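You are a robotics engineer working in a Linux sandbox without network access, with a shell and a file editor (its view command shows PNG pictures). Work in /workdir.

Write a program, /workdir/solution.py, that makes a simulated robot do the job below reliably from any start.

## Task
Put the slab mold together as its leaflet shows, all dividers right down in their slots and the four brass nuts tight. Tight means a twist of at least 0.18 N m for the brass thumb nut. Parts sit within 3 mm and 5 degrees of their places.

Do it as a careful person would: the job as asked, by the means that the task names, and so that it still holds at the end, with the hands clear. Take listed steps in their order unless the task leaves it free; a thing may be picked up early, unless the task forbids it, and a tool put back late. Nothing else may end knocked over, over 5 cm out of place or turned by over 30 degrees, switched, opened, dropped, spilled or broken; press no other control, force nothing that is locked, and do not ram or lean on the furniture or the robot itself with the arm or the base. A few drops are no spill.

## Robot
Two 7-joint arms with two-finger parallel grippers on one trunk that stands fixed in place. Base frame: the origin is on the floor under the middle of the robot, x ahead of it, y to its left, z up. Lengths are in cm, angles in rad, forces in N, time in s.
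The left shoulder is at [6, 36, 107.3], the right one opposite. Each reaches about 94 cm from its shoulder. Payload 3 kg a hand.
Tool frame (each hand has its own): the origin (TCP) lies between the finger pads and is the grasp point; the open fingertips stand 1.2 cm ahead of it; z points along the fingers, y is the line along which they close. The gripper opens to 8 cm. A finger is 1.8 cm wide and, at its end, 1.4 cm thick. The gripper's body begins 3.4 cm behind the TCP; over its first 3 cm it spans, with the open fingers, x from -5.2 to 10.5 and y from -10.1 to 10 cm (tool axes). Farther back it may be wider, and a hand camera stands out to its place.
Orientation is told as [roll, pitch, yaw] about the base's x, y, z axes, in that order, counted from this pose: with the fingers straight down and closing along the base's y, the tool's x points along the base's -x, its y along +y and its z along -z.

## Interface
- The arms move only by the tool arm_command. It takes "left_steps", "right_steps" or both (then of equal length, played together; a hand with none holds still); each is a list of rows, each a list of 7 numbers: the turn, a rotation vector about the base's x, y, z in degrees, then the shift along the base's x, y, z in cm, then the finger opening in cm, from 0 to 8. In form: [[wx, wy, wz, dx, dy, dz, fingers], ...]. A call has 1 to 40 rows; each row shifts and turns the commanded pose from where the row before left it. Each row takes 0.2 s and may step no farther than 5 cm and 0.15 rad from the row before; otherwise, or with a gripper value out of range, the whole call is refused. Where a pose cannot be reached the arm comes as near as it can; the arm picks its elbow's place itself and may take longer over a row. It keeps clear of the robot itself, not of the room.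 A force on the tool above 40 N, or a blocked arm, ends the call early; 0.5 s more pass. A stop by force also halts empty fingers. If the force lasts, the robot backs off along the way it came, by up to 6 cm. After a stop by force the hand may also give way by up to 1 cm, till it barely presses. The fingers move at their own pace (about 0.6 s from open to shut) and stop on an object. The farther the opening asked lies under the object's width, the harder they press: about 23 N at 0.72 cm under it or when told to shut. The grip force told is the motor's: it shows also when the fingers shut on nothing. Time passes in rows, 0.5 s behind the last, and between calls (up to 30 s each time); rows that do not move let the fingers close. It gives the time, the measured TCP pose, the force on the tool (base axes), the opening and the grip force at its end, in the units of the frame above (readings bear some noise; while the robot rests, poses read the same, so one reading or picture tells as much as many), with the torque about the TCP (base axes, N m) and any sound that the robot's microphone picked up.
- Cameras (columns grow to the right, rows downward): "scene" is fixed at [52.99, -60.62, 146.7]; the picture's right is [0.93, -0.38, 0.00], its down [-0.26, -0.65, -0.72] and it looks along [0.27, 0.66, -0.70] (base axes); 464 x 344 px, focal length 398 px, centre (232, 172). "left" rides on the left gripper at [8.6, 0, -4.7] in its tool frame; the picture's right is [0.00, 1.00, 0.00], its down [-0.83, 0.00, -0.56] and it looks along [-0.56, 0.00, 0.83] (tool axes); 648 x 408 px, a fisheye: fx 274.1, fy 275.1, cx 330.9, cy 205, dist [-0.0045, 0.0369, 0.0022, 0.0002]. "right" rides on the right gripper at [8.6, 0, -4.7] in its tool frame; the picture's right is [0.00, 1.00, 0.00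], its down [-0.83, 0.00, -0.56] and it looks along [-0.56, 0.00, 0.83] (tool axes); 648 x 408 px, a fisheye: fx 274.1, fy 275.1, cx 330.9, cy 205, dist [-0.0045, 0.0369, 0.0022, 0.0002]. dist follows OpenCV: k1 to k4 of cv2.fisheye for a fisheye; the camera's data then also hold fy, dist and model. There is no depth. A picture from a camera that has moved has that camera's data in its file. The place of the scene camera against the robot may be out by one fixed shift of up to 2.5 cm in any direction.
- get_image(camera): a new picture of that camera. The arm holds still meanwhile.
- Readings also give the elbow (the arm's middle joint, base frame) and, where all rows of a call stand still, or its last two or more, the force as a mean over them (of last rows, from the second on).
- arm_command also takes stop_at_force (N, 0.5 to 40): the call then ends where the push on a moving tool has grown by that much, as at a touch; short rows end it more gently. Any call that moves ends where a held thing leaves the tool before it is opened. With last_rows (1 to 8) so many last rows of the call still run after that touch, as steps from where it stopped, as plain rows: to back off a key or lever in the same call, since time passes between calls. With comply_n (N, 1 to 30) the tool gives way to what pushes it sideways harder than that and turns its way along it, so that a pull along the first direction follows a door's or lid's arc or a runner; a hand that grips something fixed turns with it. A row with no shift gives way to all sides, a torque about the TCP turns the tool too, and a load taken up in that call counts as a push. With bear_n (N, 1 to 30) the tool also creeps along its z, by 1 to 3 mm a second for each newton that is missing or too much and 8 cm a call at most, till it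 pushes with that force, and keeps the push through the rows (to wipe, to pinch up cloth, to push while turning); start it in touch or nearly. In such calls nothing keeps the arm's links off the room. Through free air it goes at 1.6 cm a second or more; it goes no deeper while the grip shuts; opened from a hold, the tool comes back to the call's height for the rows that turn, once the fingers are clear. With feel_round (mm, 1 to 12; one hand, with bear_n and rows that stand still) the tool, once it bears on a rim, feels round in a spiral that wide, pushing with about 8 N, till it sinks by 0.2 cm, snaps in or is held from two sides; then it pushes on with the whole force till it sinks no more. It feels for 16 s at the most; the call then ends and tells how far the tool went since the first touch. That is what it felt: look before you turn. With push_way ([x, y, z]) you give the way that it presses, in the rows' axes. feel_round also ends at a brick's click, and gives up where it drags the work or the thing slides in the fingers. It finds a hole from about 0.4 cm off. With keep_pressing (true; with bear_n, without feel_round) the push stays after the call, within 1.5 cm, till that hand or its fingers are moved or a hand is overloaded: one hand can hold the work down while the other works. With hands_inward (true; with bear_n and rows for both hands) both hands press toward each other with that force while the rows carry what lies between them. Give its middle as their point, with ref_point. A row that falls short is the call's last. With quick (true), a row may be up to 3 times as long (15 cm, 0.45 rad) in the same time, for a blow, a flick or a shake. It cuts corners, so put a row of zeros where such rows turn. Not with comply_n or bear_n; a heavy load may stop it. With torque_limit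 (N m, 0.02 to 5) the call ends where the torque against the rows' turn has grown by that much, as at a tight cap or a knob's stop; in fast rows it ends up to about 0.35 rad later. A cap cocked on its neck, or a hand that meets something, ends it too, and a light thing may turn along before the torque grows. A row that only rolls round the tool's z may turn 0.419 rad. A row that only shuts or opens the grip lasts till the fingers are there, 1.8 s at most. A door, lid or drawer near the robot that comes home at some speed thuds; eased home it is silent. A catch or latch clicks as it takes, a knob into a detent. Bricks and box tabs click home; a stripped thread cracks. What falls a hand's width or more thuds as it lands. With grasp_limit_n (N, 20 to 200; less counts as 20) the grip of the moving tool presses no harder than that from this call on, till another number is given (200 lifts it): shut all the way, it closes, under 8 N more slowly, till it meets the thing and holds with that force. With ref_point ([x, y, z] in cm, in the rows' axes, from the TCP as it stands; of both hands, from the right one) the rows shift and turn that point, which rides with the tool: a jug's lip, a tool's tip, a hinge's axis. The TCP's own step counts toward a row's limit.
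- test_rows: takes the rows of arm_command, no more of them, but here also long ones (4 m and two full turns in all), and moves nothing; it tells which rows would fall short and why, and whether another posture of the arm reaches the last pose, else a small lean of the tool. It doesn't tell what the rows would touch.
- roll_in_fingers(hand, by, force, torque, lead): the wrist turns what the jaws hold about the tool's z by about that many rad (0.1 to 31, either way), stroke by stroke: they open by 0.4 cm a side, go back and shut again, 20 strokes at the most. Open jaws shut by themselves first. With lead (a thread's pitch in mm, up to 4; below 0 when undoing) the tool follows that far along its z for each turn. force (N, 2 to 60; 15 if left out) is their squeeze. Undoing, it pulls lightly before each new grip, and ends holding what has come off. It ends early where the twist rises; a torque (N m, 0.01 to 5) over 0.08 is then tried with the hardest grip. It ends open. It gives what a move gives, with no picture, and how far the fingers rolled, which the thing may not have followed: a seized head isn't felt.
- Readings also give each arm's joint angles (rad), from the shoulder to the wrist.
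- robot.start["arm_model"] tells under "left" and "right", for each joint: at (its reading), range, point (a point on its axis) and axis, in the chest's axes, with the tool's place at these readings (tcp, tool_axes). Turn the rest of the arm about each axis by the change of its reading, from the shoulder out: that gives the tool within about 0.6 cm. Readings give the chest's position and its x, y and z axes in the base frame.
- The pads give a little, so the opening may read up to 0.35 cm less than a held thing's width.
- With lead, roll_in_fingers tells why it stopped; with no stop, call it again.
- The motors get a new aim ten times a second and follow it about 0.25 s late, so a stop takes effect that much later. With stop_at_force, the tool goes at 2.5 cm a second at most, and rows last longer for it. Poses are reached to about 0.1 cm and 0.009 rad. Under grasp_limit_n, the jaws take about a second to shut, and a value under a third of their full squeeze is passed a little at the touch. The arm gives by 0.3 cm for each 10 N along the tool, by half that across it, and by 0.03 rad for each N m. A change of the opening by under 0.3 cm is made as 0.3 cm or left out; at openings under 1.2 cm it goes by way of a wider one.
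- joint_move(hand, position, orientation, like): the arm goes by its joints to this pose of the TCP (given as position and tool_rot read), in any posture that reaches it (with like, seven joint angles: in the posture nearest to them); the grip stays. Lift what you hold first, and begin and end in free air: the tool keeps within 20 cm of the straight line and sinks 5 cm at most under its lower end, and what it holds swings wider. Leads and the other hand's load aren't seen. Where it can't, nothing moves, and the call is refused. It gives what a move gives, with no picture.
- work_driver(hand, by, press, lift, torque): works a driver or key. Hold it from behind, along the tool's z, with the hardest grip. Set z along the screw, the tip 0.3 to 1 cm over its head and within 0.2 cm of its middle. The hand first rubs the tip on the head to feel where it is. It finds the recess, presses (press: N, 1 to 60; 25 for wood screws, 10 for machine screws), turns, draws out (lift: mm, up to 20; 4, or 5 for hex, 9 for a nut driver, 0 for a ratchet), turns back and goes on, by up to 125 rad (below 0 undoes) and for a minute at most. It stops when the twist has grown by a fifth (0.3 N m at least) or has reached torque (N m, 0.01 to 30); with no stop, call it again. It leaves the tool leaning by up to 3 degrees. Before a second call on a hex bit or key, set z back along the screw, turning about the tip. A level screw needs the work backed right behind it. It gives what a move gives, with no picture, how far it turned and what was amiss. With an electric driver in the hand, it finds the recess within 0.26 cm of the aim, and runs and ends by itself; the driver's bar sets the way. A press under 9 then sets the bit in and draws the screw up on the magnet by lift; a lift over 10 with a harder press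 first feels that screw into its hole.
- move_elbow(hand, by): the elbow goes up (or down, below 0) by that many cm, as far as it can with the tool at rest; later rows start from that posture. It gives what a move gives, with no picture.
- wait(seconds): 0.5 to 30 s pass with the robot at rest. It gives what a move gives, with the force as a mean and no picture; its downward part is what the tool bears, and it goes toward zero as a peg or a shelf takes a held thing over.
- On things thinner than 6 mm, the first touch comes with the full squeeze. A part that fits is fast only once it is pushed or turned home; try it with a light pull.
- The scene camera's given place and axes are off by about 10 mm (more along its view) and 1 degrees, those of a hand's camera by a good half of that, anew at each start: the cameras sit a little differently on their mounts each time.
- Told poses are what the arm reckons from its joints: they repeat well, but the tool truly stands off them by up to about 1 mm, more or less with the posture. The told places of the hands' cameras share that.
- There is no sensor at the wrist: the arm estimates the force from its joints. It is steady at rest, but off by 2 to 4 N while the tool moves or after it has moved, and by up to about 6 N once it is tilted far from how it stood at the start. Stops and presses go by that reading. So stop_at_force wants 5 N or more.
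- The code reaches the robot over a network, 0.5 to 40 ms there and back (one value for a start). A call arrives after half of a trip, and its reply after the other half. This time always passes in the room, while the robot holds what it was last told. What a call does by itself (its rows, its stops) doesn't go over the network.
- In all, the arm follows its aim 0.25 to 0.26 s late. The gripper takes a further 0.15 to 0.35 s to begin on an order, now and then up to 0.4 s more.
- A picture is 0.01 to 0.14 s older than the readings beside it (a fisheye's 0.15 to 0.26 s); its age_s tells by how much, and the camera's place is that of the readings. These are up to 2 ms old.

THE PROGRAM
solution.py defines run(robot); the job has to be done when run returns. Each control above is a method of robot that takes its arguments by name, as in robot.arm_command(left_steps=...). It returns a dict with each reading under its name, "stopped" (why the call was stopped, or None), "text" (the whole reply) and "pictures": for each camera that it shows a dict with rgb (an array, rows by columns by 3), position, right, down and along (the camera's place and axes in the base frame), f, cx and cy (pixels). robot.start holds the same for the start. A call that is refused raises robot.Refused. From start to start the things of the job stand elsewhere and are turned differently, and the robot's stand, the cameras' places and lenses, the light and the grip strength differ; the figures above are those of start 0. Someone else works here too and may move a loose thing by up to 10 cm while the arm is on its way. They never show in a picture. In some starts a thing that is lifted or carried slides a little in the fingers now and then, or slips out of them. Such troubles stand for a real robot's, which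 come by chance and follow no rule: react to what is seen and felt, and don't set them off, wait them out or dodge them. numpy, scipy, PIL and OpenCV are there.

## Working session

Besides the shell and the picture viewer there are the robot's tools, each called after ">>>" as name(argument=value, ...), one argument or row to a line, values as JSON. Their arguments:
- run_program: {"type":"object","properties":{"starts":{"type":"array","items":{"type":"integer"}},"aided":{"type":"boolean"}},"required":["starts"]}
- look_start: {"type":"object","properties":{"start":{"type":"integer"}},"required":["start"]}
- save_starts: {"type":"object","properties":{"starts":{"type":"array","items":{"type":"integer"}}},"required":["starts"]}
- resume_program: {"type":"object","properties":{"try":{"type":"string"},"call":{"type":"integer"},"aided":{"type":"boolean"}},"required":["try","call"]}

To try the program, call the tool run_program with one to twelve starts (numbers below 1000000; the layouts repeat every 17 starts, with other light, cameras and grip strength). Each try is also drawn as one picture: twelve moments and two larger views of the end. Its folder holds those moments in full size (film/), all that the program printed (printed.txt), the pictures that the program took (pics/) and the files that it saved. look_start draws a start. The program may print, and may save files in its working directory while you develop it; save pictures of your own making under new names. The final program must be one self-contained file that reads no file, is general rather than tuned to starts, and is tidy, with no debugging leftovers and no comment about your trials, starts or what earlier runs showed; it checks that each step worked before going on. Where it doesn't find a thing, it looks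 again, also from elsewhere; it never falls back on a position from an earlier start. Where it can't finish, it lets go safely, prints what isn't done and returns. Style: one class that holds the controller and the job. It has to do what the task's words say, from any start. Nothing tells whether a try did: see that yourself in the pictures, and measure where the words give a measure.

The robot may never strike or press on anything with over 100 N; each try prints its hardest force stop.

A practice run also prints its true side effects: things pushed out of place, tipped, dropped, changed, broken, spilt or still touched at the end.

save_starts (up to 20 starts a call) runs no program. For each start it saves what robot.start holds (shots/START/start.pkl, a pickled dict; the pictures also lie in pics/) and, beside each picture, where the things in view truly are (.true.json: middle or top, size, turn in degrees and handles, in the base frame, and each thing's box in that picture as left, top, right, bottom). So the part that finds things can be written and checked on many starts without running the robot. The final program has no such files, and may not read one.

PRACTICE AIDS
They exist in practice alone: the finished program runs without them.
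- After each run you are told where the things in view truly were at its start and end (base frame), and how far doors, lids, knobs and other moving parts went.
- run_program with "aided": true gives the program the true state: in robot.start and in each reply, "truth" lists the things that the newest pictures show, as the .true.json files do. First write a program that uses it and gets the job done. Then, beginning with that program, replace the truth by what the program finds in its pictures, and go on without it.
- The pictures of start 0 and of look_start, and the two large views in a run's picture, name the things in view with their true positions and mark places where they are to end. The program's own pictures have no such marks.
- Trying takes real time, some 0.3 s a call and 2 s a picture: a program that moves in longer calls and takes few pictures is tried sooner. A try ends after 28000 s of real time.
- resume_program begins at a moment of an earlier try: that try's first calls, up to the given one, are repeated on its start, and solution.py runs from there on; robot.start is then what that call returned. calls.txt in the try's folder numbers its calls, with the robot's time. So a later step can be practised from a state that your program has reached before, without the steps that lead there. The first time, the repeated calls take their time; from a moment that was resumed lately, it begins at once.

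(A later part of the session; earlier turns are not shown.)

>>> run_program(
  starts=[0,1,3,4,6,8,9,10,12,13,14,16],
)

```text
start 0: the program ran to its end; ended at 93 s after 78 calls; force stops 0; side effects: none; picture: runs/007_start0/film.png
truly, at the start (base frame, cm): long mold wall middle [83.0, 24.2, 76.0], turned 3.0 degrees; short mold wall middle [63.7, -2.0, 76.0], turned 125.0 degrees; long divider middle [71.7, -11.4, 77.5], turned -3.0 degrees; long mold wall middle [81.7, 28.8, 76.0], turned -2.0 degrees; short mold wall middle [63.9, 18.7, 76.0], turned -67.0 degrees; long divider middle [71.5, -14.7, 77.5], turned -3.0 degrees; cross divider middle [71.3, -18.0, 77.5], turned -3.0 degrees; cross divider middle [71.1, -21.3, 77.5], turned -3.0 degrees; cross divider middle [70.9, -24.5, 77.5], turned -3.0 degrees; cross divider middle [70.7, -27.8, 77.5], turned -3.0 degrees; brass thumb nut middle [72.1, 40.1, 74.7], turned 162.0 degrees; brass thumb nut middle [65.7, 29.4, 74.7], turned 2.0 degrees; brass thumb nut middle [77.1, 35.8, 74.7], turned -150.0 degrees; brass thumb nut middle [85.8, 33.9, 74.7], turned 105.0 degrees; divider holder middle [71.2, -19.6, 74.9], turned -93.0 degrees; purple soap wedge middle [65.1, 45.8, 76.2], turned -179.0 degrees
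truly, at the end (base frame, cm): long mold wall middle [83.0, 24.2, 76.0], turned 3.0 degrees; short mold wall middle [63.7, -2.0, 76.0], turned 125.0 degrees; long divider middle [71.7, -11.4, 77.5], turned -3.0 degrees; long mold wall middle [81.7, 28.8, 76.0], turned -2.0 degrees; short mold wall middle [63.9, 18.7, 76.0], turned -67.0 degrees; long divider middle [71.5, -14.7, 77.5], turned -3.0 degrees; cross divider middle [71.3, -18.0, 77.5], turned -3.0 degrees; cross divider middle [71.1, -21.3, 77.5], turned -3.0 degrees; cross divider middle [70.9, -24.5, 77.5], turned -3.0 degrees; cross divider middle [70.7, -27.8, 77.5], turned -3.0 degrees; brass thumb nut middle [72.1, 40.1, 74.7], turned 162.0 degrees; brass thumb nut middle [65.7, 29.4, 74.7], turned 2.0 degrees; brass thumb nut middle [77.1, 35.8, 74.7], turned -150.0 degrees; brass thumb nut middle [85.8, 33.9, 74.7], turned 105.0 degrees; purple soap wedge middle [65.1, 45.8, 76.2], turned -179.0 degrees; purple soap wedge middle [64.7, 53.3, 76.2], turned 3.0 degrees
  94.] err 0.10 None [0.175, 0.581, -0.047, 1.758, -0.241, 0.337, -2.705] 27.4
right [74. -6. 92.] err 0.09 None [0.538, 0.785, -0.173, 1.299, 0.14, 1.072, -1.22] 32.3
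right [72.  0. 92.] err 0.20 None [0.997, 0.754, -0.574, 1.597, 0.326, 0.604, 0.374] 37.7
right [68.  0. 90.] err 0.25 None [0.782, 0.857, -0.415, 1.255, 0.408, 1.267, 0.318] 40.4
right [72.  0. 90.] err 0.18 None [0.904, 0.935, -0.62, 1.237, 0.538, 1.127, 1.307] 44.0
right [ 48. -44. 102.] err 0.18 None [0.764, -0.487, -0.927, 2.512, -0.463, 0.988, 0.161] 48.7
left [62. 44. 94.] err 0.16 None [-0.035, 0.154, -0.063, 2.459, 0.302, 0.047, -3.447] 54.5
left [62. 32. 94.] err 0.18 None [0.511, 0.157, -0.457, 2.475, -0.208, 0.049, -2.772] 57.0
left [62. 20. 94.] err 0.07 None [0.902, 0.225, -0.641, 2.381, -0.358, 0.136, -2.403] 59.6
left [62.  8. 94.] err 0.13 None [1.072, 0.347, -0.609, 2.201, -0.312, 0.265, -2.234] 62.1
left [80.  8. 94.] err 0.09 None [0.639, 0.745, -0.319, 1.503, -0.049, 0.499, -2.566] 64.9
left [80. 20. 94.] err 0.05 None [0.473, 0.628, -0.283, 1.709, -0.012, 0.363, -2.761] 67.6
left [80. 32. 94.] err 0.07 None [0.237, 0.572, -0.192, 1.796, 0.056, 0.3, -3.004] 70.3
left [80. 44. 94.] err 0.14 None [-0.026, 0.574, -0.082, 1.78, 0.154, 0.304, -3.274] 72.9
left [74.  12.8 92. ] err 0.09 None [0.627, 0.724, -0.386, 1.45, 0.293, 1.028, -1.393] 77.6
left [72.   6.8 92. ] err 0.12 None [1.066, 0.721, -0.71, 1.742, 0.511, 0.55, 0.159] 82.3
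left [68.   6.8 90. ] err 0.12 None [0.878, 0.799, -0.613, 1.442, 0.524, 1.225, 0.15] 84.9
left [72.   6.8 90. ] err 0.08 None [0.981, 0.901, -0.784, 1.417, 0.67, 1.1, 1.127] 88.5
left [ 48.  44. 102.] err 0.13 None [0.913, -0.602, -1.051, 2.503, -0.602, 1.051, 0.274] 92.6
{'stopped': None, 'text': 'left hand would fall short: row 2, 3 (row 2: joint 1 at its end (1 is at the shoulder); short by 11.9 cm and 0.0 rad; another posture of the arm reaches the last pose)', 'left hand would fall short': 'row 2, 3 (row 2: joint 1 at its end (1 is at the shoulder); short by 11.9 cm and 0.0 rad; another posture of the arm reaches the last pose)'}
{'stopped': None, 'text': 'left hand would fall short: row 2 (row 2: joint 7 at its end (1 is at the shoulder); short by 0.0 cm and 0.07 rad; another posture of the arm reaches the last pose)', 'left hand would fall short': 'row 2 (row 2: joint 7 at its end (1 is at the shoulder); short by 0.0 cm and 0.07 rad; another posture of the arm reaches the last pose)'}
real 69.97617697715759
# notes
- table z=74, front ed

start 1: the program ran to its end; ended at 92 s after 78 calls; force stops 0; side effects: none; picture: runs/007_start1/film.png
truly, at the start (base frame, cm): long mold wall middle [82.5, 34.9, 76.0], turned 6.0 degrees; short mold wall middle [68.3, 9.8, 76.0], turned -82.0 degrees; long divider middle [73.3, -2.0, 77.5], turned -5.0 degrees; long mold wall middle [81.0, 40.3, 76.0], turned 0.0 degrees; short mold wall middle [64.3, 23.2, 76.0], turned 129.0 degrees; long divider middle [73.1, -5.3, 77.5], turned -5.0 degrees; cross divider middle [72.8, -8.6, 77.5], turned -5.0 degrees; cross divider middle [72.5, -11.9, 77.5], turned -5.0 degrees; cross divider middle [72.2, -15.2, 77.5], turned -5.0 degrees; cross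 divider middle [72.0, -18.5, 77.5], turned -5.0 degrees; brass thumb nut middle [61.4, 43.0, 74.7], turned -162.0 degrees; brass thumb nut middle [67.6, 46.6, 74.7], turned 176.0 degrees; brass thumb nut middle [76.3, 46.7, 74.7], turned 12.0 degrees; brass thumb nut middle [88.0, 50.7, 74.7], turned 25.0 degrees; divider holder middle [72.7, -10.2, 74.9], turned -95.0 degrees; purple soap wedge middle [65.1, 55.8, 76.2], turned -179.0 degrees
truly, at the end (base frame, cm): long mold wall middle [82.5, 34.9, 76.0], turned 6.0 degrees; short mold wall middle [68.3, 9.8, 76.0], turned -82.0 degrees; long divider middle [73.3, -2.0, 77.5], turned -5.0 degrees; long mold wall middle [81.0, 40.3, 76.0], turned 0.0 degrees; short mold wall middle [64.3, 23.2, 76.0], turned 129.0 degrees; long divider middle [73.1, -5.3, 77.5], turned -5.0 degrees; cross divider middle [72.8, -8.6, 77.5], turned -5.0 degrees; cross divider middle [72.5, -11.9, 77.5], turned -5.0 degrees; cross divider middle [72.2, -15.2, 77.5], turned -5.0 degrees; cross divider middle [72.0, -18.5, 77.5], turned -5.0 degrees; brass thumb nut middle [61.4, 43.0, 74.7], turned -162.0 degrees; brass thumb nut middle [67.6, 46.6, 74.7], turned 176.0 degrees; brass thumb nut middle [76.3, 46.7, 74.7], turned 12.0 degrees; brass thumb nut middle [88.0, 50.7, 74.7], turned 25.0 degrees; purple soap wedge middle [65.1, 55.8, 76.2], turned -179.0 degrees; purple soap wedge middle [64.7, 63.3, 76.2], turned 3.0 degrees
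 -26.  94.] err 0.09 None [0.154, 0.579, -0.026, 1.756, -0.269, 0.34, -2.688] 28.4
right [74. -6. 92.] err 0.17 None [0.524, 0.78, -0.157, 1.3, 0.126, 1.075, -1.215] 33.1
right [72.  0. 92.] err 0.17 None [0.99, 0.75, -0.562, 1.597, 0.307, 0.6, 0.384] 37.7
right [68.  0. 90.] err 0.09 None [0.777, 0.848, -0.401, 1.264, 0.396, 1.255, 0.318] 40.2
right [72.  0. 90.] err 0.16 None [0.892, 0.932, -0.602, 1.236, 0.527, 1.126, 1.304] 43.8
right [ 48. -44. 102.] err 0.14 None [0.749, -0.471, -0.908, 2.512, -0.442, 0.984, 0.154] 48.9
left [62. 44. 94.] err 0.14 None [-0.028, 0.154, -0.066, 2.457, 0.321, 0.044, -3.466] 54.6
left [62. 32. 94.] err 0.12 None [0.536, 0.157, -0.48, 2.478, -0.185, 0.044, -2.789] 57.1
left [62. 20. 94.] err 0.04 None [0.929, 0.23, -0.665, 2.382, -0.333, 0.129, -2.421] 59.7
left [62.  8. 94.] err 0.15 None [1.086, 0.351, -0.625, 2.203, -0.297, 0.257, -2.246] 62.2
left [80.  8. 94.] err 0.10 None [0.646, 0.747, -0.328, 1.504, -0.038, 0.494, -2.576] 65.0
left [80. 20. 94.] err 0.11 None [0.478, 0.63, -0.288, 1.712, 0.003, 0.36, -2.775] 67.5
left [80. 32. 94.] err 0.08 None [0.244, 0.572, -0.199, 1.798, 0.075, 0.298, -3.019] 70.0
left [80. 44. 94.] err 0.04 None [-0.017, 0.572, -0.093, 1.785, 0.171, 0.3, -3.286] 72.6
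left [74.  12.8 92. ] err 0.04 None [0.635, 0.726, -0.4, 1.452, 0.302, 1.025, -1.398] 77.3
left [72.   6.8 92. ] err 0.05 None [1.077, 0.728, -0.724, 1.742, 0.525, 0.555, 0.154] 81.9
left [68.   6.8 90. ] err 0.08 None [0.887, 0.805, -0.625, 1.442, 0.531, 1.227, 0.147] 84.6
left [72.   6.8 90. ] err 0.09 None [0.99, 0.911, -0.799, 1.414, 0.681, 1.107, 1.131] 88.1
left [ 48.  44. 102.] err 0.06 None [0.929, -0.618, -1.065, 2.501, -0.616, 1.059, 0.284] 92.2
{'stopped': None, 'text': 'left hand would fall short: row 2, 3 (row 2: joint 1 at its end (1 is at the shoulder); short by 12.0 cm and 0.0 rad; another posture of the arm reaches the last pose)', 'left hand would fall short': 'row 2, 3 (row 2: joint 1 at its end (1 is at the shoulder); short by 12.0 cm and 0.0 rad; another posture of the arm reaches the last pose)'}
{'stopped': None, 'text': 'left hand would fall short: row 2 (row 2: joint 7 at its end (1 is at the shoulder); short by 0.0 cm and 0.07 rad; another posture of the arm reaches the last pose)', 'left hand would fall short': 'row 2 (row 2: joint 7 at its end (1 is at the shoulder); short by 0.0 cm and 0.07 rad; another posture of the arm reaches the last pose)'}
real 67.27415823936462
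# notes
- table z=74, front ed

start 3: the program ran to its end; ended at 98 s after 78 calls; force stops 0; side effects: none; picture: runs/007_start3/film.png
truly, at the start (base frame, cm): long mold wall middle [70.4, 23.8, 76.0], turned -180.0 degrees; short mold wall middle [66.5, 0.9, 76.0], turned -86.0 degrees; long divider middle [80.1, -11.2, 77.5], turned 9.0 degrees; long mold wall middle [75.6, 30.4, 76.0], turned 8.0 degrees; short mold wall middle [67.6, -14.7, 76.0], turned -93.0 degrees; long divider middle [80.6, -14.5, 77.5], turned 9.0 degrees; cross divider middle [81.1, -17.7, 77.5], turned 9.0 degrees; cross divider middle [81.6, -21.0, 77.5], turned 9.0 degrees; cross divider middle [82.1, -24.3, 77.5], turned 9.0 degrees; cross divider middle [82.6, -27.5, 77.5], turned 9.0 degrees; brass thumb nut middle [59.5, 33.9, 74.7], turned 15.0 degrees; brass thumb nut middle [73.4, 38.4, 74.7], turned 10.0 degrees; brass thumb nut middle [84.0, 41.1, 74.7], turned -169.0 degrees; brass thumb nut middle [92.4, 26.0, 74.7], turned 174.0 degrees; purple soap wedge middle [65.1, 45.8, 76.2], turned -179.0 degrees; divider holder middle [81.3, -19.4, 74.9], turned -81.0 degrees
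truly, at the end (base frame, cm): long mold wall middle [70.4, 23.8, 76.0], turned -180.0 degrees; short mold wall middle [66.5, 0.9, 76.0], turned -86.0 degrees; long divider middle [80.1, -11.2, 77.5], turned 9.0 degrees; long mold wall middle [75.6, 30.4, 76.0], turned 8.0 degrees; short mold wall middle [67.6, -14.7, 76.0], turned -93.0 degrees; long divider middle [80.6, -14.5, 77.5], turned 9.0 degrees; cross divider middle [81.1, -17.7, 77.5], turned 9.0 degrees; cross divider middle [81.6, -21.0, 77.5], turned 9.0 degrees; cross divider middle [82.1, -24.3, 77.5], turned 9.0 degrees; cross divider middle [82.6, -27.5, 77.5], turned 9.0 degrees; brass thumb nut middle [59.5, 33.9, 74.7], turned 15.0 degrees; brass thumb nut middle [73.4, 38.4, 74.7], turned 10.0 degrees; brass thumb nut middle [84.0, 41.1, 74.7], turned -169.0 degrees; brass thumb nut middle [92.4, 26.0, 74.7], turned 174.0 degrees; purple soap wedge middle [65.1, 45.8, 76.2], turned -179.0 degrees; purple soap wedge middle [64.7, 53.3, 76.2], turned 3.0 degrees
0. -26.  94.] err 0.10 None [0.07, 0.583, 0.061, 1.752, -0.382, 0.347, -2.608] 29.6
right [74. -6. 92.] err 0.20 None [0.428, 0.775, -0.021, 1.304, 0.017, 1.068, -1.168] 35.2
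right [72.  0. 92.] err 0.17 None [0.876, 0.707, -0.424, 1.604, 0.143, 0.585, 0.482] 40.0
right [68.  0. 90.] err 0.16 None [0.681, 0.822, -0.258, 1.269, 0.283, 1.236, 0.37] 42.6
right [72.  0. 90.] err 0.09 None [0.815, 0.894, -0.473, 1.239, 0.407, 1.107, 1.36] 46.2
right [ 48. -44. 102.] err 0.07 None [0.618, -0.412, -0.785, 2.519, -0.356, 0.953, 0.091] 51.4
left [62. 44. 94.] err 0.14 None [0.014, 0.155, -0.105, 2.459, 0.335, 0.04, -3.473] 57.1
left [62. 32. 94.] err 0.18 None [0.586, 0.162, -0.524, 2.478, -0.155, 0.042, -2.808] 59.7
left [62. 20. 94.] err 0.14 None [0.981, 0.241, -0.71, 2.384, -0.281, 0.126, -2.459] 62.4
left [62.  8. 94.] err 0.08 None [1.141, 0.363, -0.674, 2.204, -0.243, 0.257, -2.283] 65.0
left [80.  8. 94.] err 0.13 None [0.675, 0.756, -0.363, 1.501, 0.002, 0.496, -2.595] 67.8
left [80. 20. 94.] err 0.09 None [0.508, 0.635, -0.319, 1.709, 0.04, 0.363, -2.796] 70.4
left [80. 32. 94.] err 0.08 None [0.283, 0.578, -0.239, 1.796, 0.122, 0.3, -3.047] 73.0
left [80. 44. 94.] err 0.13 None [0.024, 0.576, -0.133, 1.78, 0.206, 0.304, -3.302] 76.4
left [74.  12.8 92. ] err 0.09 None [0.656, 0.731, -0.429, 1.456, 0.333, 1.025, -1.421] 82.0
left [72.   6.8 92. ] err 0.14 None [1.11, 0.756, -0.77, 1.73, 0.592, 0.579, 0.113] 86.7
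left [68.   6.8 90. ] err 0.14 None [0.902, 0.82, -0.651, 1.431, 0.553, 1.241, 0.138] 90.1
left [72.   6.8 90. ] err 0.04 None [1.021, 0.935, -0.853, 1.412, 0.738, 1.126, 1.105] 93.7
left [ 48.  44. 102.] err 0.09 None [0.935, -0.62, -1.066, 2.499, -0.625, 1.063, 0.295] 98.0
{'stopped': None, 'text': 'left hand would fall short: row 2, 3 (row 2: joint 1 at its end (1 is at the shoulder); short by 12.1 cm and 0.0 rad; another posture of the arm reaches the last pose)', 'left hand would fall short': 'row 2, 3 (row 2: joint 1 at its end (1 is at the shoulder); short by 12.1 cm and 0.0 rad; another posture of the arm reaches the last pose)'}
{'stopped': None, 'text': 'left hand would fall short: row 2 (row 2: joint 7 at its end (1 is at the shoulder); short by 0.0 cm and 0.07 rad; another posture of the arm reaches the last pose)', 'left hand would fall short': 'row 2 (row 2: joint 7 at its end (1 is at the shoulder); short by 0.0 cm and 0.07 rad; another posture of the arm reaches the last pose)'}
real 69.2870123386383
# notes
- table z=74, front ed

start 4: the program ran to its end; ended at 94 s after 78 calls; force stops 0; side effects: none; picture: runs/007_start4/film.png
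truly, at the start (base frame, cm): long mold wall middle [78.3, 24.2, 76.0], turned 4.0 degrees; short mold wall middle [65.5, 5.4, 76.0], turned -113.0 degrees; long divider middle [78.3, -12.7, 77.5], turned 1.0 degrees; long mold wall middle [84.4, 29.7, 76.0], turned -2.0 degrees; short mold wall middle [59.2, 19.6, 76.0], turned 85.0 degrees; long divider middle [78.3, -16.0, 77.5], turned 1.0 degrees; cross divider middle [78.4, -19.3, 77.5], turned 1.0 degrees; cross divider middle [78.4, -22.6, 77.5], turned 1.0 degrees; cross divider middle [78.4, -25.9, 77.5], turned 1.0 degrees; cross divider middle [78.5, -29.2, 77.5], turned 1.0 degrees; brass thumb nut middle [69.6, 35.3, 74.7], turned -112.0 degrees; brass thumb nut middle [64.1, 35.5, 74.7], turned 170.0 degrees; brass thumb nut middle [83.0, 38.0, 74.7], turned -151.0 degrees; brass thumb nut middle [92.4, 36.8, 74.7], turned -104.0 degrees; purple soap wedge middle [65.1, 45.8, 76.2], turned -179.0 degrees; red soap peony middle [73.9, 47.9, 76.1], turned 50.0 degrees
truly, at the end (base frame, cm): long mold wall middle [78.3, 24.2, 76.0], turned 4.0 degrees; short mold wall middle [65.5, 5.4, 76.0], turned -113.0 degrees; long divider middle [78.3, -12.7, 77.5], turned 1.0 degrees; long mold wall middle [84.4, 29.7, 76.0], turned -2.0 degrees; short mold wall middle [59.2, 19.6, 76.0], turned 85.0 degrees; long divider middle [78.3, -16.0, 77.5], turned 1.0 degrees; cross divider middle [78.4, -19.3, 77.5], turned 1.0 degrees; cross divider middle [78.4, -22.6, 77.5], turned 1.0 degrees; cross divider middle [78.4, -25.9, 77.5], turned 1.0 degrees; cross divider middle [78.5, -29.2, 77.5], turned 1.0 degrees; brass thumb nut middle [69.6, 35.3, 74.7], turned -112.0 degrees; brass thumb nut middle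 [64.1, 35.5, 74.7], turned 170.0 degrees; brass thumb nut middle [83.0, 38.0, 74.7], turned -151.0 degrees; brass thumb nut middle [92.4, 36.8, 74.7], turned -104.0 degrees; purple soap wedge middle [65.1, 45.8, 76.2], turned -179.0 degrees; purple soap wedge middle [64.7, 53.3, 76.2], turned 3.0 degrees
. -26.  94.] err 0.05 None [-0.211, 0.621, 0.377, 1.724, -0.717, 0.426, -2.409] 27.1
right [74. -6. 92.] err 0.17 None [0.206, 0.796, 0.295, 1.304, -0.241, 1.079, -1.04] 32.1
right [72.  0. 92.] err 0.09 None [0.6, 0.661, -0.099, 1.604, -0.201, 0.585, 0.688] 36.7
right [68.  0. 90.] err 0.17 None [0.457, 0.808, 0.066, 1.276, 0.037, 1.211, 0.49] 39.3
right [72.  0. 90.] err 0.11 None [0.6, 0.838, -0.148, 1.255, 0.126, 1.059, 1.487] 42.9
right [ 48. -44. 102.] err 0.10 None [0.187, -0.321, -0.372, 2.538, -0.147, 0.906, -0.082] 47.4
left [62. 44. 94.] err 0.13 None [0.009, 0.154, -0.099, 2.461, 0.347, 0.038, -3.48] 53.9
left [62. 32. 94.] err 0.11 None [0.59, 0.162, -0.527, 2.48, -0.152, 0.038, -2.81] 56.5
left [62. 20. 94.] err 0.11 None [0.972, 0.239, -0.705, 2.386, -0.297, 0.122, -2.445] 59.1
left [62.  8. 94.] err 0.12 None [1.133, 0.36, -0.667, 2.208, -0.262, 0.251, -2.267] 61.8
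left [80.  8. 94.] err 0.07 None [0.677, 0.756, -0.368, 1.503, 0.005, 0.492, -2.599] 64.6
left [80. 20. 94.] err 0.10 None [0.513, 0.639, -0.325, 1.707, 0.04, 0.361, -2.793] 68.0
left [80. 32. 94.] err 0.12 None [0.283, 0.578, -0.237, 1.798, 0.115, 0.297, -3.039] 70.8
left [80. 44. 94.] err 0.14 None [0.012, 0.576, -0.12, 1.784, 0.195, 0.298, -3.297] 73.5
left [74.  12.8 92. ] err 0.05 None [0.649, 0.73, -0.417, 1.454, 0.319, 1.026, -1.407] 78.3
left [72.   6.8 92. ] err 0.04 None [1.107, 0.745, -0.759, 1.738, 0.574, 0.569, 0.119] 83.7
left [68.   6.8 90. ] err 0.08 None [0.895, 0.813, -0.639, 1.433, 0.545, 1.243, 0.141] 86.4
left [72.   6.8 90. ] err 0.05 None [1.011, 0.93, -0.836, 1.408, 0.717, 1.124, 1.112] 90.0
left [ 48.  44. 102.] err 0.11 None [0.937, -0.623, -1.07, 2.501, -0.632, 1.063, 0.295] 94.3
{'stopped': None, 'text': 'left hand would fall short: row 2, 3 (row 2: joint 1 at its end (1 is at the shoulder); short by 11.9 cm and 0.0 rad; another posture of the arm reaches the last pose)', 'left hand would fall short': 'row 2, 3 (row 2: joint 1 at its end (1 is at the shoulder); short by 11.9 cm and 0.0 rad; another posture of the arm reaches the last pose)'}
{'stopped': None, 'text': 'left hand would fall short: row 2 (row 2: joint 7 at its end (1 is at the shoulder); short by 0.0 cm and 0.07 rad; another posture of the arm reaches the last pose)', 'left hand would fall short': 'row 2 (row 2: joint 7 at its end (1 is at the shoulder); short by 0.0 cm and 0.07 rad; another posture of the arm reaches the last pose)'}
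real 69.81263875961304
# notes
- table z=74, front ed

start 6: the program ran to its end; ended at 93 s after 78 calls; force stops 0; side effects: none; picture: runs/007_start6/film.png
truly, at the start (base frame, cm): long mold wall middle [88.7, 23.4, 76.0], turned 2.0 degrees; short mold wall middle [60.5, -7.7, 76.0], turned -83.0 degrees; long divider middle [74.7, -11.7, 77.5], turned -15.0 degrees; long mold wall middle [87.7, 29.1, 76.0], turned -1.0 degrees; short mold wall middle [63.0, 10.9, 76.0], turned 96.0 degrees; long divider middle [73.9, -14.9, 77.5], turned -15.0 degrees; cross divider middle [73.0, -18.1, 77.5], turned -15.0 degrees; cross divider middle [72.2, -21.3, 77.5], turned -15.0 degrees; cross divider middle [71.4, -24.5, 77.5], turned -15.0 degrees; cross divider middle [70.6, -27.7, 77.5], turned -15.0 degrees; brass thumb nut middle [61.2, 38.0, 74.7], turned -29.0 degrees; brass thumb nut middle [72.7, 23.7, 74.7], turned -176.0 degrees; brass thumb nut middle [74.6, 39.7, 74.7], turned 70.0 degrees; brass thumb nut middle [71.8, 31.9, 74.7], turned 73.0 degrees; purple soap wedge middle [65.1, 45.8, 76.2], turned -179.0 degrees; divider holder middle [72.6, -19.7, 74.9], turned -105.0 degrees
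truly, at the end (base frame, cm): long mold wall middle [88.7, 23.4, 76.0], turned 2.0 degrees; short mold wall middle [60.5, -7.7, 76.0], turned -83.0 degrees; long divider middle [74.7, -11.7, 77.5], turned -15.0 degrees; long mold wall middle [87.7, 29.1, 76.0], turned -1.0 degrees; short mold wall middle [63.0, 10.9, 76.0], turned 96.0 degrees; long divider middle [73.9, -14.9, 77.5], turned -15.0 degrees; cross divider middle [73.0, -18.1, 77.5], turned -15.0 degrees; cross divider middle [72.2, -21.3, 77.5], turned -15.0 degrees; cross divider middle [71.4, -24.5, 77.5], turned -15.0 degrees; cross divider middle [70.6, -27.7, 77.5], turned -15.0 degrees; brass thumb nut middle [61.2, 38.0, 74.7], turned -29.0 degrees; brass thumb nut middle [72.7, 23.7, 74.7], turned -176.0 degrees; brass thumb nut middle [74.6, 39.7, 74.7], turned 70.0 degrees; brass thumb nut middle [71.8, 31.9, 74.7], turned 73.0 degrees; purple soap wedge middle [65.1, 45.8, 76.2], turned -179.0 degrees; purple soap wedge middle [64.7, 53.3, 76.2], turned 3.0 degrees
0. -26.  94.] err 0.08 None [0.133, 0.579, -0.005, 1.759, -0.297, 0.337, -2.667] 27.4
right [74. -6. 92.] err 0.10 None [0.51, 0.777, -0.133, 1.311, 0.108, 1.059, -1.208] 32.3
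right [72.  0. 92.] err 0.10 None [0.951, 0.735, -0.513, 1.599, 0.25, 0.59, 0.417] 36.9
right [68.  0. 90.] err 0.14 None [0.742, 0.841, -0.349, 1.257, 0.356, 1.257, 0.339] 40.2
right [72.  0. 90.] err 0.12 None [0.862, 0.92, -0.555, 1.23, 0.485, 1.126, 1.326] 43.7
right [ 48. -44. 102.] err 0.10 None [0.703, -0.456, -0.869, 2.517, -0.417, 0.974, 0.126] 48.1
left [62. 44. 94.] err 0.07 None [0.035, 0.154, -0.127, 2.457, 0.349, 0.047, -3.491] 53.8
left [62. 32. 94.] err 0.12 None [0.599, 0.161, -0.534, 2.48, -0.143, 0.044, -2.824] 56.3
left [62. 20. 94.] err 0.15 None [0.995, 0.244, -0.723, 2.384, -0.26, 0.127, -2.478] 58.9
left [62.  8. 94.] err 0.07 None [1.159, 0.367, -0.691, 2.206, -0.22, 0.257, -2.304] 61.4
left [80.  8. 94.] err 0.04 None [0.698, 0.761, -0.391, 1.503, 0.037, 0.497, -2.621] 64.2
left [80. 20. 94.] err 0.09 None [0.534, 0.642, -0.349, 1.703, 0.073, 0.368, -2.82] 67.5
left [80. 32. 94.] err 0.06 None [0.302, 0.581, -0.26, 1.794, 0.145, 0.304, -3.065] 70.2
left [80. 44. 94.] err 0.19 None [0.038, 0.578, -0.147, 1.78, 0.234, 0.307, -3.328] 72.7
left [74.  12.8 92. ] err 0.08 None [0.677, 0.738, -0.456, 1.454, 0.351, 1.028, -1.424] 77.5
left [72.   6.8 92. ] err 0.12 None [1.126, 0.763, -0.789, 1.73, 0.621, 0.585, 0.091] 82.9
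left [68.   6.8 90. ] err 0.04 None [0.918, 0.826, -0.674, 1.435, 0.572, 1.246, 0.124] 85.5
left [72.   6.8 90. ] err 0.13 None [1.025, 0.941, -0.86, 1.408, 0.744, 1.129, 1.1] 89.0
left [ 48.  44. 102.] err 0.06 None [2.082, 0.45, -2.292, 2.52, 0.408, 0.963, -0.506] 93.4
{'stopped': None, 'text': 'left hand would fall short: row 2, 3 (row 2: joint 1 at its end (1 is at the shoulder); short by 11.9 cm and 0.0 rad; another posture of the arm reaches the last pose)', 'left hand would fall short': 'row 2, 3 (row 2: joint 1 at its end (1 is at the shoulder); short by 11.9 cm and 0.0 rad; another posture of the arm reaches the last pose)'}
{'stopped': None, 'text': 'left hand would fall short: row 2 (row 2: joint 7 at its end (1 is at the shoulder); short by 0.2 cm and 0.052 rad; another posture of the arm reaches the last pose)', 'left hand would fall short': 'row 2 (row 2: joint 7 at its end (1 is at the shoulder); short by 0.2 cm and 0.052 rad; another posture of the arm reaches the last pose)'}
real 67.83034658432007
# notes
- table z=74, front ed

start 8: the program ran to its end; ended at 96 s after 78 calls; force stops 0; side effects: none; picture: runs/007_start8/film.png
truly, at the start (base frame, cm): long mold wall middle [87.5, 25.7, 76.0], turned 1.0 degrees; short mold wall middle [67.3, -6.0, 76.0], turned 103.0 degrees; long divider middle [82.3, -9.3, 77.5], turned -1.0 degrees; long mold wall middle [81.1, 30.8, 76.0], turned 2.0 degrees; short mold wall middle [64.5, 14.4, 76.0], turned -135.0 degrees; long divider middle [82.3, -12.6, 77.5], turned -1.0 degrees; cross divider middle [82.2, -15.9, 77.5], turned -1.0 degrees; cross divider middle [82.2, -19.2, 77.5], turned -1.0 degrees; cross divider middle [82.1, -22.5, 77.5], turned -1.0 degrees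; cross divider middle [82.1, -25.8, 77.5], turned -1.0 degrees; brass thumb nut middle [66.5, 39.0, 74.7], turned -163.0 degrees; brass thumb nut middle [63.0, 23.2, 74.7], turned 125.0 degrees; brass thumb nut middle [76.7, 39.5, 74.7], turned -11.0 degrees; brass thumb nut middle [90.9, 42.8, 74.7], turned -115.0 degrees; purple soap wedge middle [65.1, 45.8, 76.2], turned -179.0 degrees; divider holder middle [82.2, -17.5, 74.9], turned -91.0 degrees
truly, at the end (base frame, cm): long mold wall middle [87.5, 25.7, 76.0], turned 1.0 degrees; short mold wall middle [67.3, -6.0, 76.0], turned 103.0 degrees; long divider middle [82.3, -9.3, 77.5], turned -1.0 degrees; long mold wall middle [81.1, 30.8, 76.0], turned 2.0 degrees; short mold wall middle [64.5, 14.4, 76.0], turned -135.0 degrees; long divider middle [82.3, -12.6, 77.5], turned -1.0 degrees; cross divider middle [82.2, -15.9, 77.5], turned -1.0 degrees; cross divider middle [82.2, -19.2, 77.5], turned -1.0 degrees; cross divider middle [82.1, -22.5, 77.5], turned -1.0 degrees; cross divider middle [82.1, -25.8, 77.5], turned -1.0 degrees; brass thumb nut middle [66.5, 39.0, 74.7], turned -163.0 degrees; brass thumb nut middle [63.0, 23.2, 74.7], turned 125.0 degrees; brass thumb nut middle [76.7, 39.5, 74.7], turned -11.0 degrees; brass thumb nut middle [90.9, 42.8, 74.7], turned -115.0 degrees; purple soap wedge middle [65.1, 45.8, 76.2], turned -179.0 degrees; purple soap wedge middle [65.1, 60.8, 76.2], turned 178.0 degrees
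. -26.  94.] err 0.10 None [0.105, 0.581, 0.024, 1.754, -0.339, 0.344, -2.635] 29.6
right [74. -6. 92.] err 0.14 None [0.457, 0.775, -0.061, 1.302, 0.049, 1.068, -1.18] 35.3
right [72.  0. 92.] err 0.15 None [0.923, 0.723, -0.482, 1.604, 0.211, 0.586, 0.442] 40.0
right [68.  0. 90.] err 0.18 None [0.719, 0.836, -0.318, 1.26, 0.33, 1.246, 0.349] 42.8
right [72.  0. 90.] err 0.15 None [0.829, 0.901, -0.497, 1.239, 0.428, 1.107, 1.351] 46.5
right [ 48. -44. 102.] err 0.11 None [0.654, -0.433, -0.824, 2.52, -0.384, 0.96, 0.105] 51.0
left [62. 44. 94.] err 0.15 None [0.003, 0.155, -0.096, 2.459, 0.34, 0.044, -3.478] 56.8
left [62. 32. 94.] err 0.17 None [0.565, 0.161, -0.504, 2.478, -0.157, 0.044, -2.81] 59.4
left [62. 20. 94.] err 0.16 None [0.953, 0.237, -0.686, 2.384, -0.305, 0.127, -2.442] 62.0
left [62.  8. 94.] err 0.08 None [1.117, 0.358, -0.653, 2.203, -0.265, 0.258, -2.269] 64.7
left [80.  8. 94.] err 0.10 None [0.667, 0.752, -0.354, 1.503, -0.009, 0.496, -2.592] 67.5
left [80. 20. 94.] err 0.11 None [0.497, 0.635, -0.307, 1.709, 0.028, 0.361, -2.789] 70.2
left [80. 32. 94.] err 0.13 None [0.265, 0.576, -0.22, 1.794, 0.099, 0.302, -3.033] 72.8
left [80. 44. 94.] err 0.04 None [0.0, 0.574, -0.108, 1.784, 0.187, 0.305, -3.295] 75.5
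left [74.  12.8 92. ] err 0.06 None [0.641, 0.728, -0.408, 1.45, 0.314, 1.03, -1.407] 80.3
left [72.   6.8 92. ] err 0.07 None [1.103, 0.744, -0.756, 1.738, 0.574, 0.565, 0.12] 85.1
left [68.   6.8 90. ] err 0.05 None [0.913, 0.82, -0.665, 1.438, 0.562, 1.243, 0.133] 87.9
left [72.   6.8 90. ] err 0.08 None [1.014, 0.929, -0.838, 1.414, 0.719, 1.121, 1.114] 91.5
left [ 48.  44. 102.] err 0.08 None [0.942, -0.625, -1.072, 2.496, -0.63, 1.068, 0.293] 95.9
{'stopped': None, 'text': 'left hand would fall short: row 2, 3 (row 2: joint 1 at its end (1 is at the shoulder); short by 11.9 cm and 0.0 rad; another posture of the arm reaches the last pose)', 'left hand would fall short': 'row 2, 3 (row 2: joint 1 at its end (1 is at the shoulder); short by 11.9 cm and 0.0 rad; another posture of the arm reaches the last pose)'}
{'stopped': None, 'text': 'left hand would fall short: row 2 (row 2: joint 7 at its end (1 is at the shoulder); short by 0.0 cm and 0.07 rad; another posture of the arm reaches the last pose)', 'left hand would fall short': 'row 2 (row 2: joint 7 at its end (1 is at the shoulder); short by 0.0 cm and 0.07 rad; another posture of the arm reaches the last pose)'}
real 68.66364741325378
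# notes
- table z=74, front ed

start 9: the program ran to its end; ended at 96 s after 78 calls; force stops 0; side effects: none; picture: runs/007_start9/film.png
truly, at the start (base frame, cm): long mold wall middle [79.1, 24.3, 76.0], turned 1.0 degrees; short mold wall middle [90.8, -21.3, 76.0], turned 84.0 degrees; long divider middle [75.5, -13.1, 77.5], turned 6.0 degrees; long mold wall middle [82.3, 29.0, 76.0], turned 5.0 degrees; short mold wall middle [66.0, 13.1, 76.0], turned 78.0 degrees; long divider middle [75.8, -16.3, 77.5], turned 6.0 degrees; cross divider middle [76.1, -19.6, 77.5], turned 6.0 degrees; cross divider middle [76.4, -22.9, 77.5], turned 6.0 degrees; cross divider middle [76.8, -26.2, 77.5], turned 6.0 degrees; cross divider middle [77.1, -29.5, 77.5], turned 6.0 degrees; brass thumb nut middle [65.6, 33.3, 74.7], turned -170.0 degrees; brass thumb nut middle [73.7, 34.4, 74.7], turned 154.0 degrees; brass thumb nut middle [81.4, 33.7, 74.7], turned -1.0 degrees; brass thumb nut middle [87.3, 40.3, 74.7], turned 75.0 degrees; purple soap wedge middle [65.1, 45.8, 76.2], turned -179.0 degrees; red soap peony middle [73.9, 47.9, 76.1], turned 50.0 degrees
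truly, at the end (base frame, cm): long mold wall middle [79.1, 24.3, 76.0], turned 1.0 degrees; short mold wall middle [90.8, -21.3, 76.0], turned 84.0 degrees; long divider middle [75.5, -13.1, 77.5], turned 6.0 degrees; long mold wall middle [82.3, 29.0, 76.0], turned 5.0 degrees; short mold wall middle [66.0, 13.1, 76.0], turned 78.0 degrees; long divider middle [75.8, -16.3, 77.5], turned 6.0 degrees; cross divider middle [76.1, -19.6, 77.5], turned 6.0 degrees; cross divider middle [76.4, -22.9, 77.5], turned 6.0 degrees; cross divider middle [76.8, -26.2, 77.5], turned 6.0 degrees; cross divider middle [77.1, -29.5, 77.5], turned 6.0 degrees; brass thumb nut middle [65.6, 33.3, 74.7], turned -170.0 degrees; brass thumb nut middle [73.7, 34.4, 74.7], turned 154.0 degrees; brass thumb nut middle [81.4, 33.7, 74.7], turned -1.0 degrees; brass thumb nut middle [87.3, 40.3, 74.7], turned 75.0 degrees; purple soap wedge middle [65.1, 45.8, 76.2], turned -179.0 degrees; red soap peony middle [73.9, 47.9, 76.1], turned 50.0 degrees
r 0.08 None [-0.208, 0.623, 0.375, 1.719, -0.714, 0.429, -2.412] 29.2
right [74. -6. 92.] err 0.16 None [0.206, 0.794, 0.293, 1.304, -0.237, 1.077, -1.042] 34.7
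right [72.  0. 92.] err 0.15 None [0.6, 0.66, -0.101, 1.607, -0.202, 0.578, 0.682] 39.2
right [68.  0. 90.] err 0.20 None [0.457, 0.805, 0.066, 1.278, 0.04, 1.21, 0.49] 41.7
right [72.  0. 90.] err 0.19 None [0.602, 0.84, -0.152, 1.251, 0.124, 1.065, 1.489] 45.3
right [ 48. -44. 102.] err 0.11 None [0.188, -0.319, -0.375, 2.536, -0.138, 0.904, -0.089] 49.6
left [62. 44. 94.] err 0.05 None [0.017, 0.152, -0.113, 2.459, 0.328, 0.049, -3.468] 55.3
left [62. 32. 94.] err 0.10 None [0.555, 0.157, -0.494, 2.477, -0.159, 0.047, -2.812] 58.6
left [62. 20. 94.] err 0.13 None [0.942, 0.232, -0.677, 2.382, -0.307, 0.133, -2.445] 61.3
left [62.  8. 94.] err 0.11 None [1.114, 0.356, -0.649, 2.203, -0.267, 0.264, -2.269] 63.8
left [80.  8. 94.] err 0.10 None [0.686, 0.759, -0.377, 1.501, 0.019, 0.496, -2.606] 67.3
left [80. 20. 94.] err 0.15 None [0.518, 0.641, -0.332, 1.702, 0.054, 0.368, -2.805] 70.6
left [80. 32. 94.] err 0.08 None [0.286, 0.578, -0.243, 1.794, 0.124, 0.304, -3.049] 73.3
left [80. 44. 94.] err 0.12 None [0.024, 0.578, -0.133, 1.778, 0.211, 0.309, -3.311] 76.0
left [74.  12.8 92. ] err 0.16 None [0.658, 0.735, -0.431, 1.45, 0.332, 1.028, -1.414] 80.8
left [72.   6.8 92. ] err 0.19 None [1.117, 0.759, -0.777, 1.73, 0.593, 0.576, 0.115] 85.3
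left [68.   6.8 90. ] err 0.12 None [0.908, 0.819, -0.656, 1.435, 0.557, 1.237, 0.136] 87.8
left [72.   6.8 90. ] err 0.12 None [1.012, 0.935, -0.841, 1.407, 0.726, 1.126, 1.108] 91.4
left [ 48.  44. 102.] err 0.22 None [0.932, -0.604, -1.063, 2.494, -0.606, 1.058, 0.283] 96.4
{'stopped': None, 'text': 'left hand would fall short: row 2, 3 (row 2: joint 1 at its end (1 is at the shoulder); short by 12.0 cm and 0.0 rad; another posture of the arm reaches the last pose)', 'left hand would fall short': 'row 2, 3 (row 2: joint 1 at its end (1 is at the shoulder); short by 12.0 cm and 0.0 rad; another posture of the arm reaches the last pose)'}
{'stopped': None, 'text': 'left hand would fall short: row 2 (row 2: joint 2, 7 at its end (1 is at the shoulder); short by 0.2 cm and 0.052 rad; another posture of the arm reaches the last pose)', 'left hand would fall short': 'row 2 (row 2: joint 2, 7 at its end (1 is at the shoulder); short by 0.2 cm and 0.052 rad; another posture of the arm reaches the last pose)'}
real 68.40086674690247
# notes
- table z=74, front ed

start 10: the program ran to its end; ended at 93 s after 78 calls; force stops 0; side effects: none; picture: runs/007_start10/film.png
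truly, at the start (base frame, cm): long mold wall middle [84.0, 23.7, 76.0], turned -3.0 degrees; short mold wall middle [64.2, -5.2, 76.0], turned 34.0 degrees; long divider middle [74.6, -12.6, 77.5], turned 2.0 degrees; long mold wall middle [93.1, 38.9, 76.0], turned 63.0 degrees; short mold wall middle [63.6, 12.8, 76.0], turned -56.0 degrees; long divider middle [74.8, -15.9, 77.5], turned 2.0 degrees; cross divider middle [74.9, -19.2, 77.5], turned 2.0 degrees; cross divider middle [75.0, -22.5, 77.5], turned 2.0 degrees; cross divider middle [75.1, -25.8, 77.5], turned 2.0 degrees; cross divider middle [75.3, -29.1, 77.5], turned 2.0 degrees; brass thumb nut middle [62.9, 26.0, 74.7], turned 163.0 degrees; brass thumb nut middle [72.2, 35.9, 74.7], turned 37.0 degrees; brass thumb nut middle [76.4, 28.5, 74.7], turned -159.0 degrees; brass thumb nut middle [78.7, 34.4, 74.7], turned 9.0 degrees; divider holder middle [74.9, -20.8, 74.9], turned -88.0 degrees; purple soap wedge middle [64.7, 68.3, 76.2], turned -2.0 degrees
truly, at the end (base frame, cm): long mold wall middle [84.0, 23.7, 76.0], turned -3.0 degrees; short mold wall middle [64.2, -5.2, 76.0], turned 34.0 degrees; long divider middle [74.6, -12.6, 77.5], turned 2.0 degrees; long mold wall middle [93.1, 38.9, 76.0], turned 63.0 degrees; short mold wall middle [63.6, 12.8, 76.0], turned -56.0 degrees; long divider middle [74.8, -15.9, 77.5], turned 2.0 degrees; cross divider middle [74.9, -19.2, 77.5], turned 2.0 degrees; cross divider middle [75.0, -22.5, 77.5], turned 2.0 degrees; cross divider middle [75.1, -25.8, 77.5], turned 2.0 degrees; cross divider middle [75.3, -29.1, 77.5], turned 2.0 degrees; brass thumb nut middle [62.9, 26.0, 74.7], turned 163.0 degrees; brass thumb nut middle [72.2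, 35.9, 74.7], turned 37.0 degrees; brass thumb nut middle [76.4, 28.5, 74.7], turned -159.0 degrees; brass thumb nut middle [78.7, 34.4, 74.7], turned 9.0 degrees; purple soap wedge middle [65.1, 45.8, 76.2], turned -179.0 degrees; purple soap wedge middle [64.7, 53.3, 76.2], turned 3.0 degrees
-0.309, 0.421, -2.501] 25.1
right [ 80. -26.  94.] err 0.11 None [0.152, 0.579, -0.024, 1.761, -0.279, 0.333, -2.677] 27.5
right [74. -6. 92.] err 0.16 None [0.517, 0.778, -0.145, 1.306, 0.113, 1.066, -1.211] 32.4
right [72.  0. 92.] err 0.14 None [0.967, 0.737, -0.531, 1.606, 0.269, 0.588, 0.408] 37.1
right [68.  0. 90.] err 0.16 None [0.77, 0.845, -0.391, 1.267, 0.391, 1.253, 0.321] 39.7
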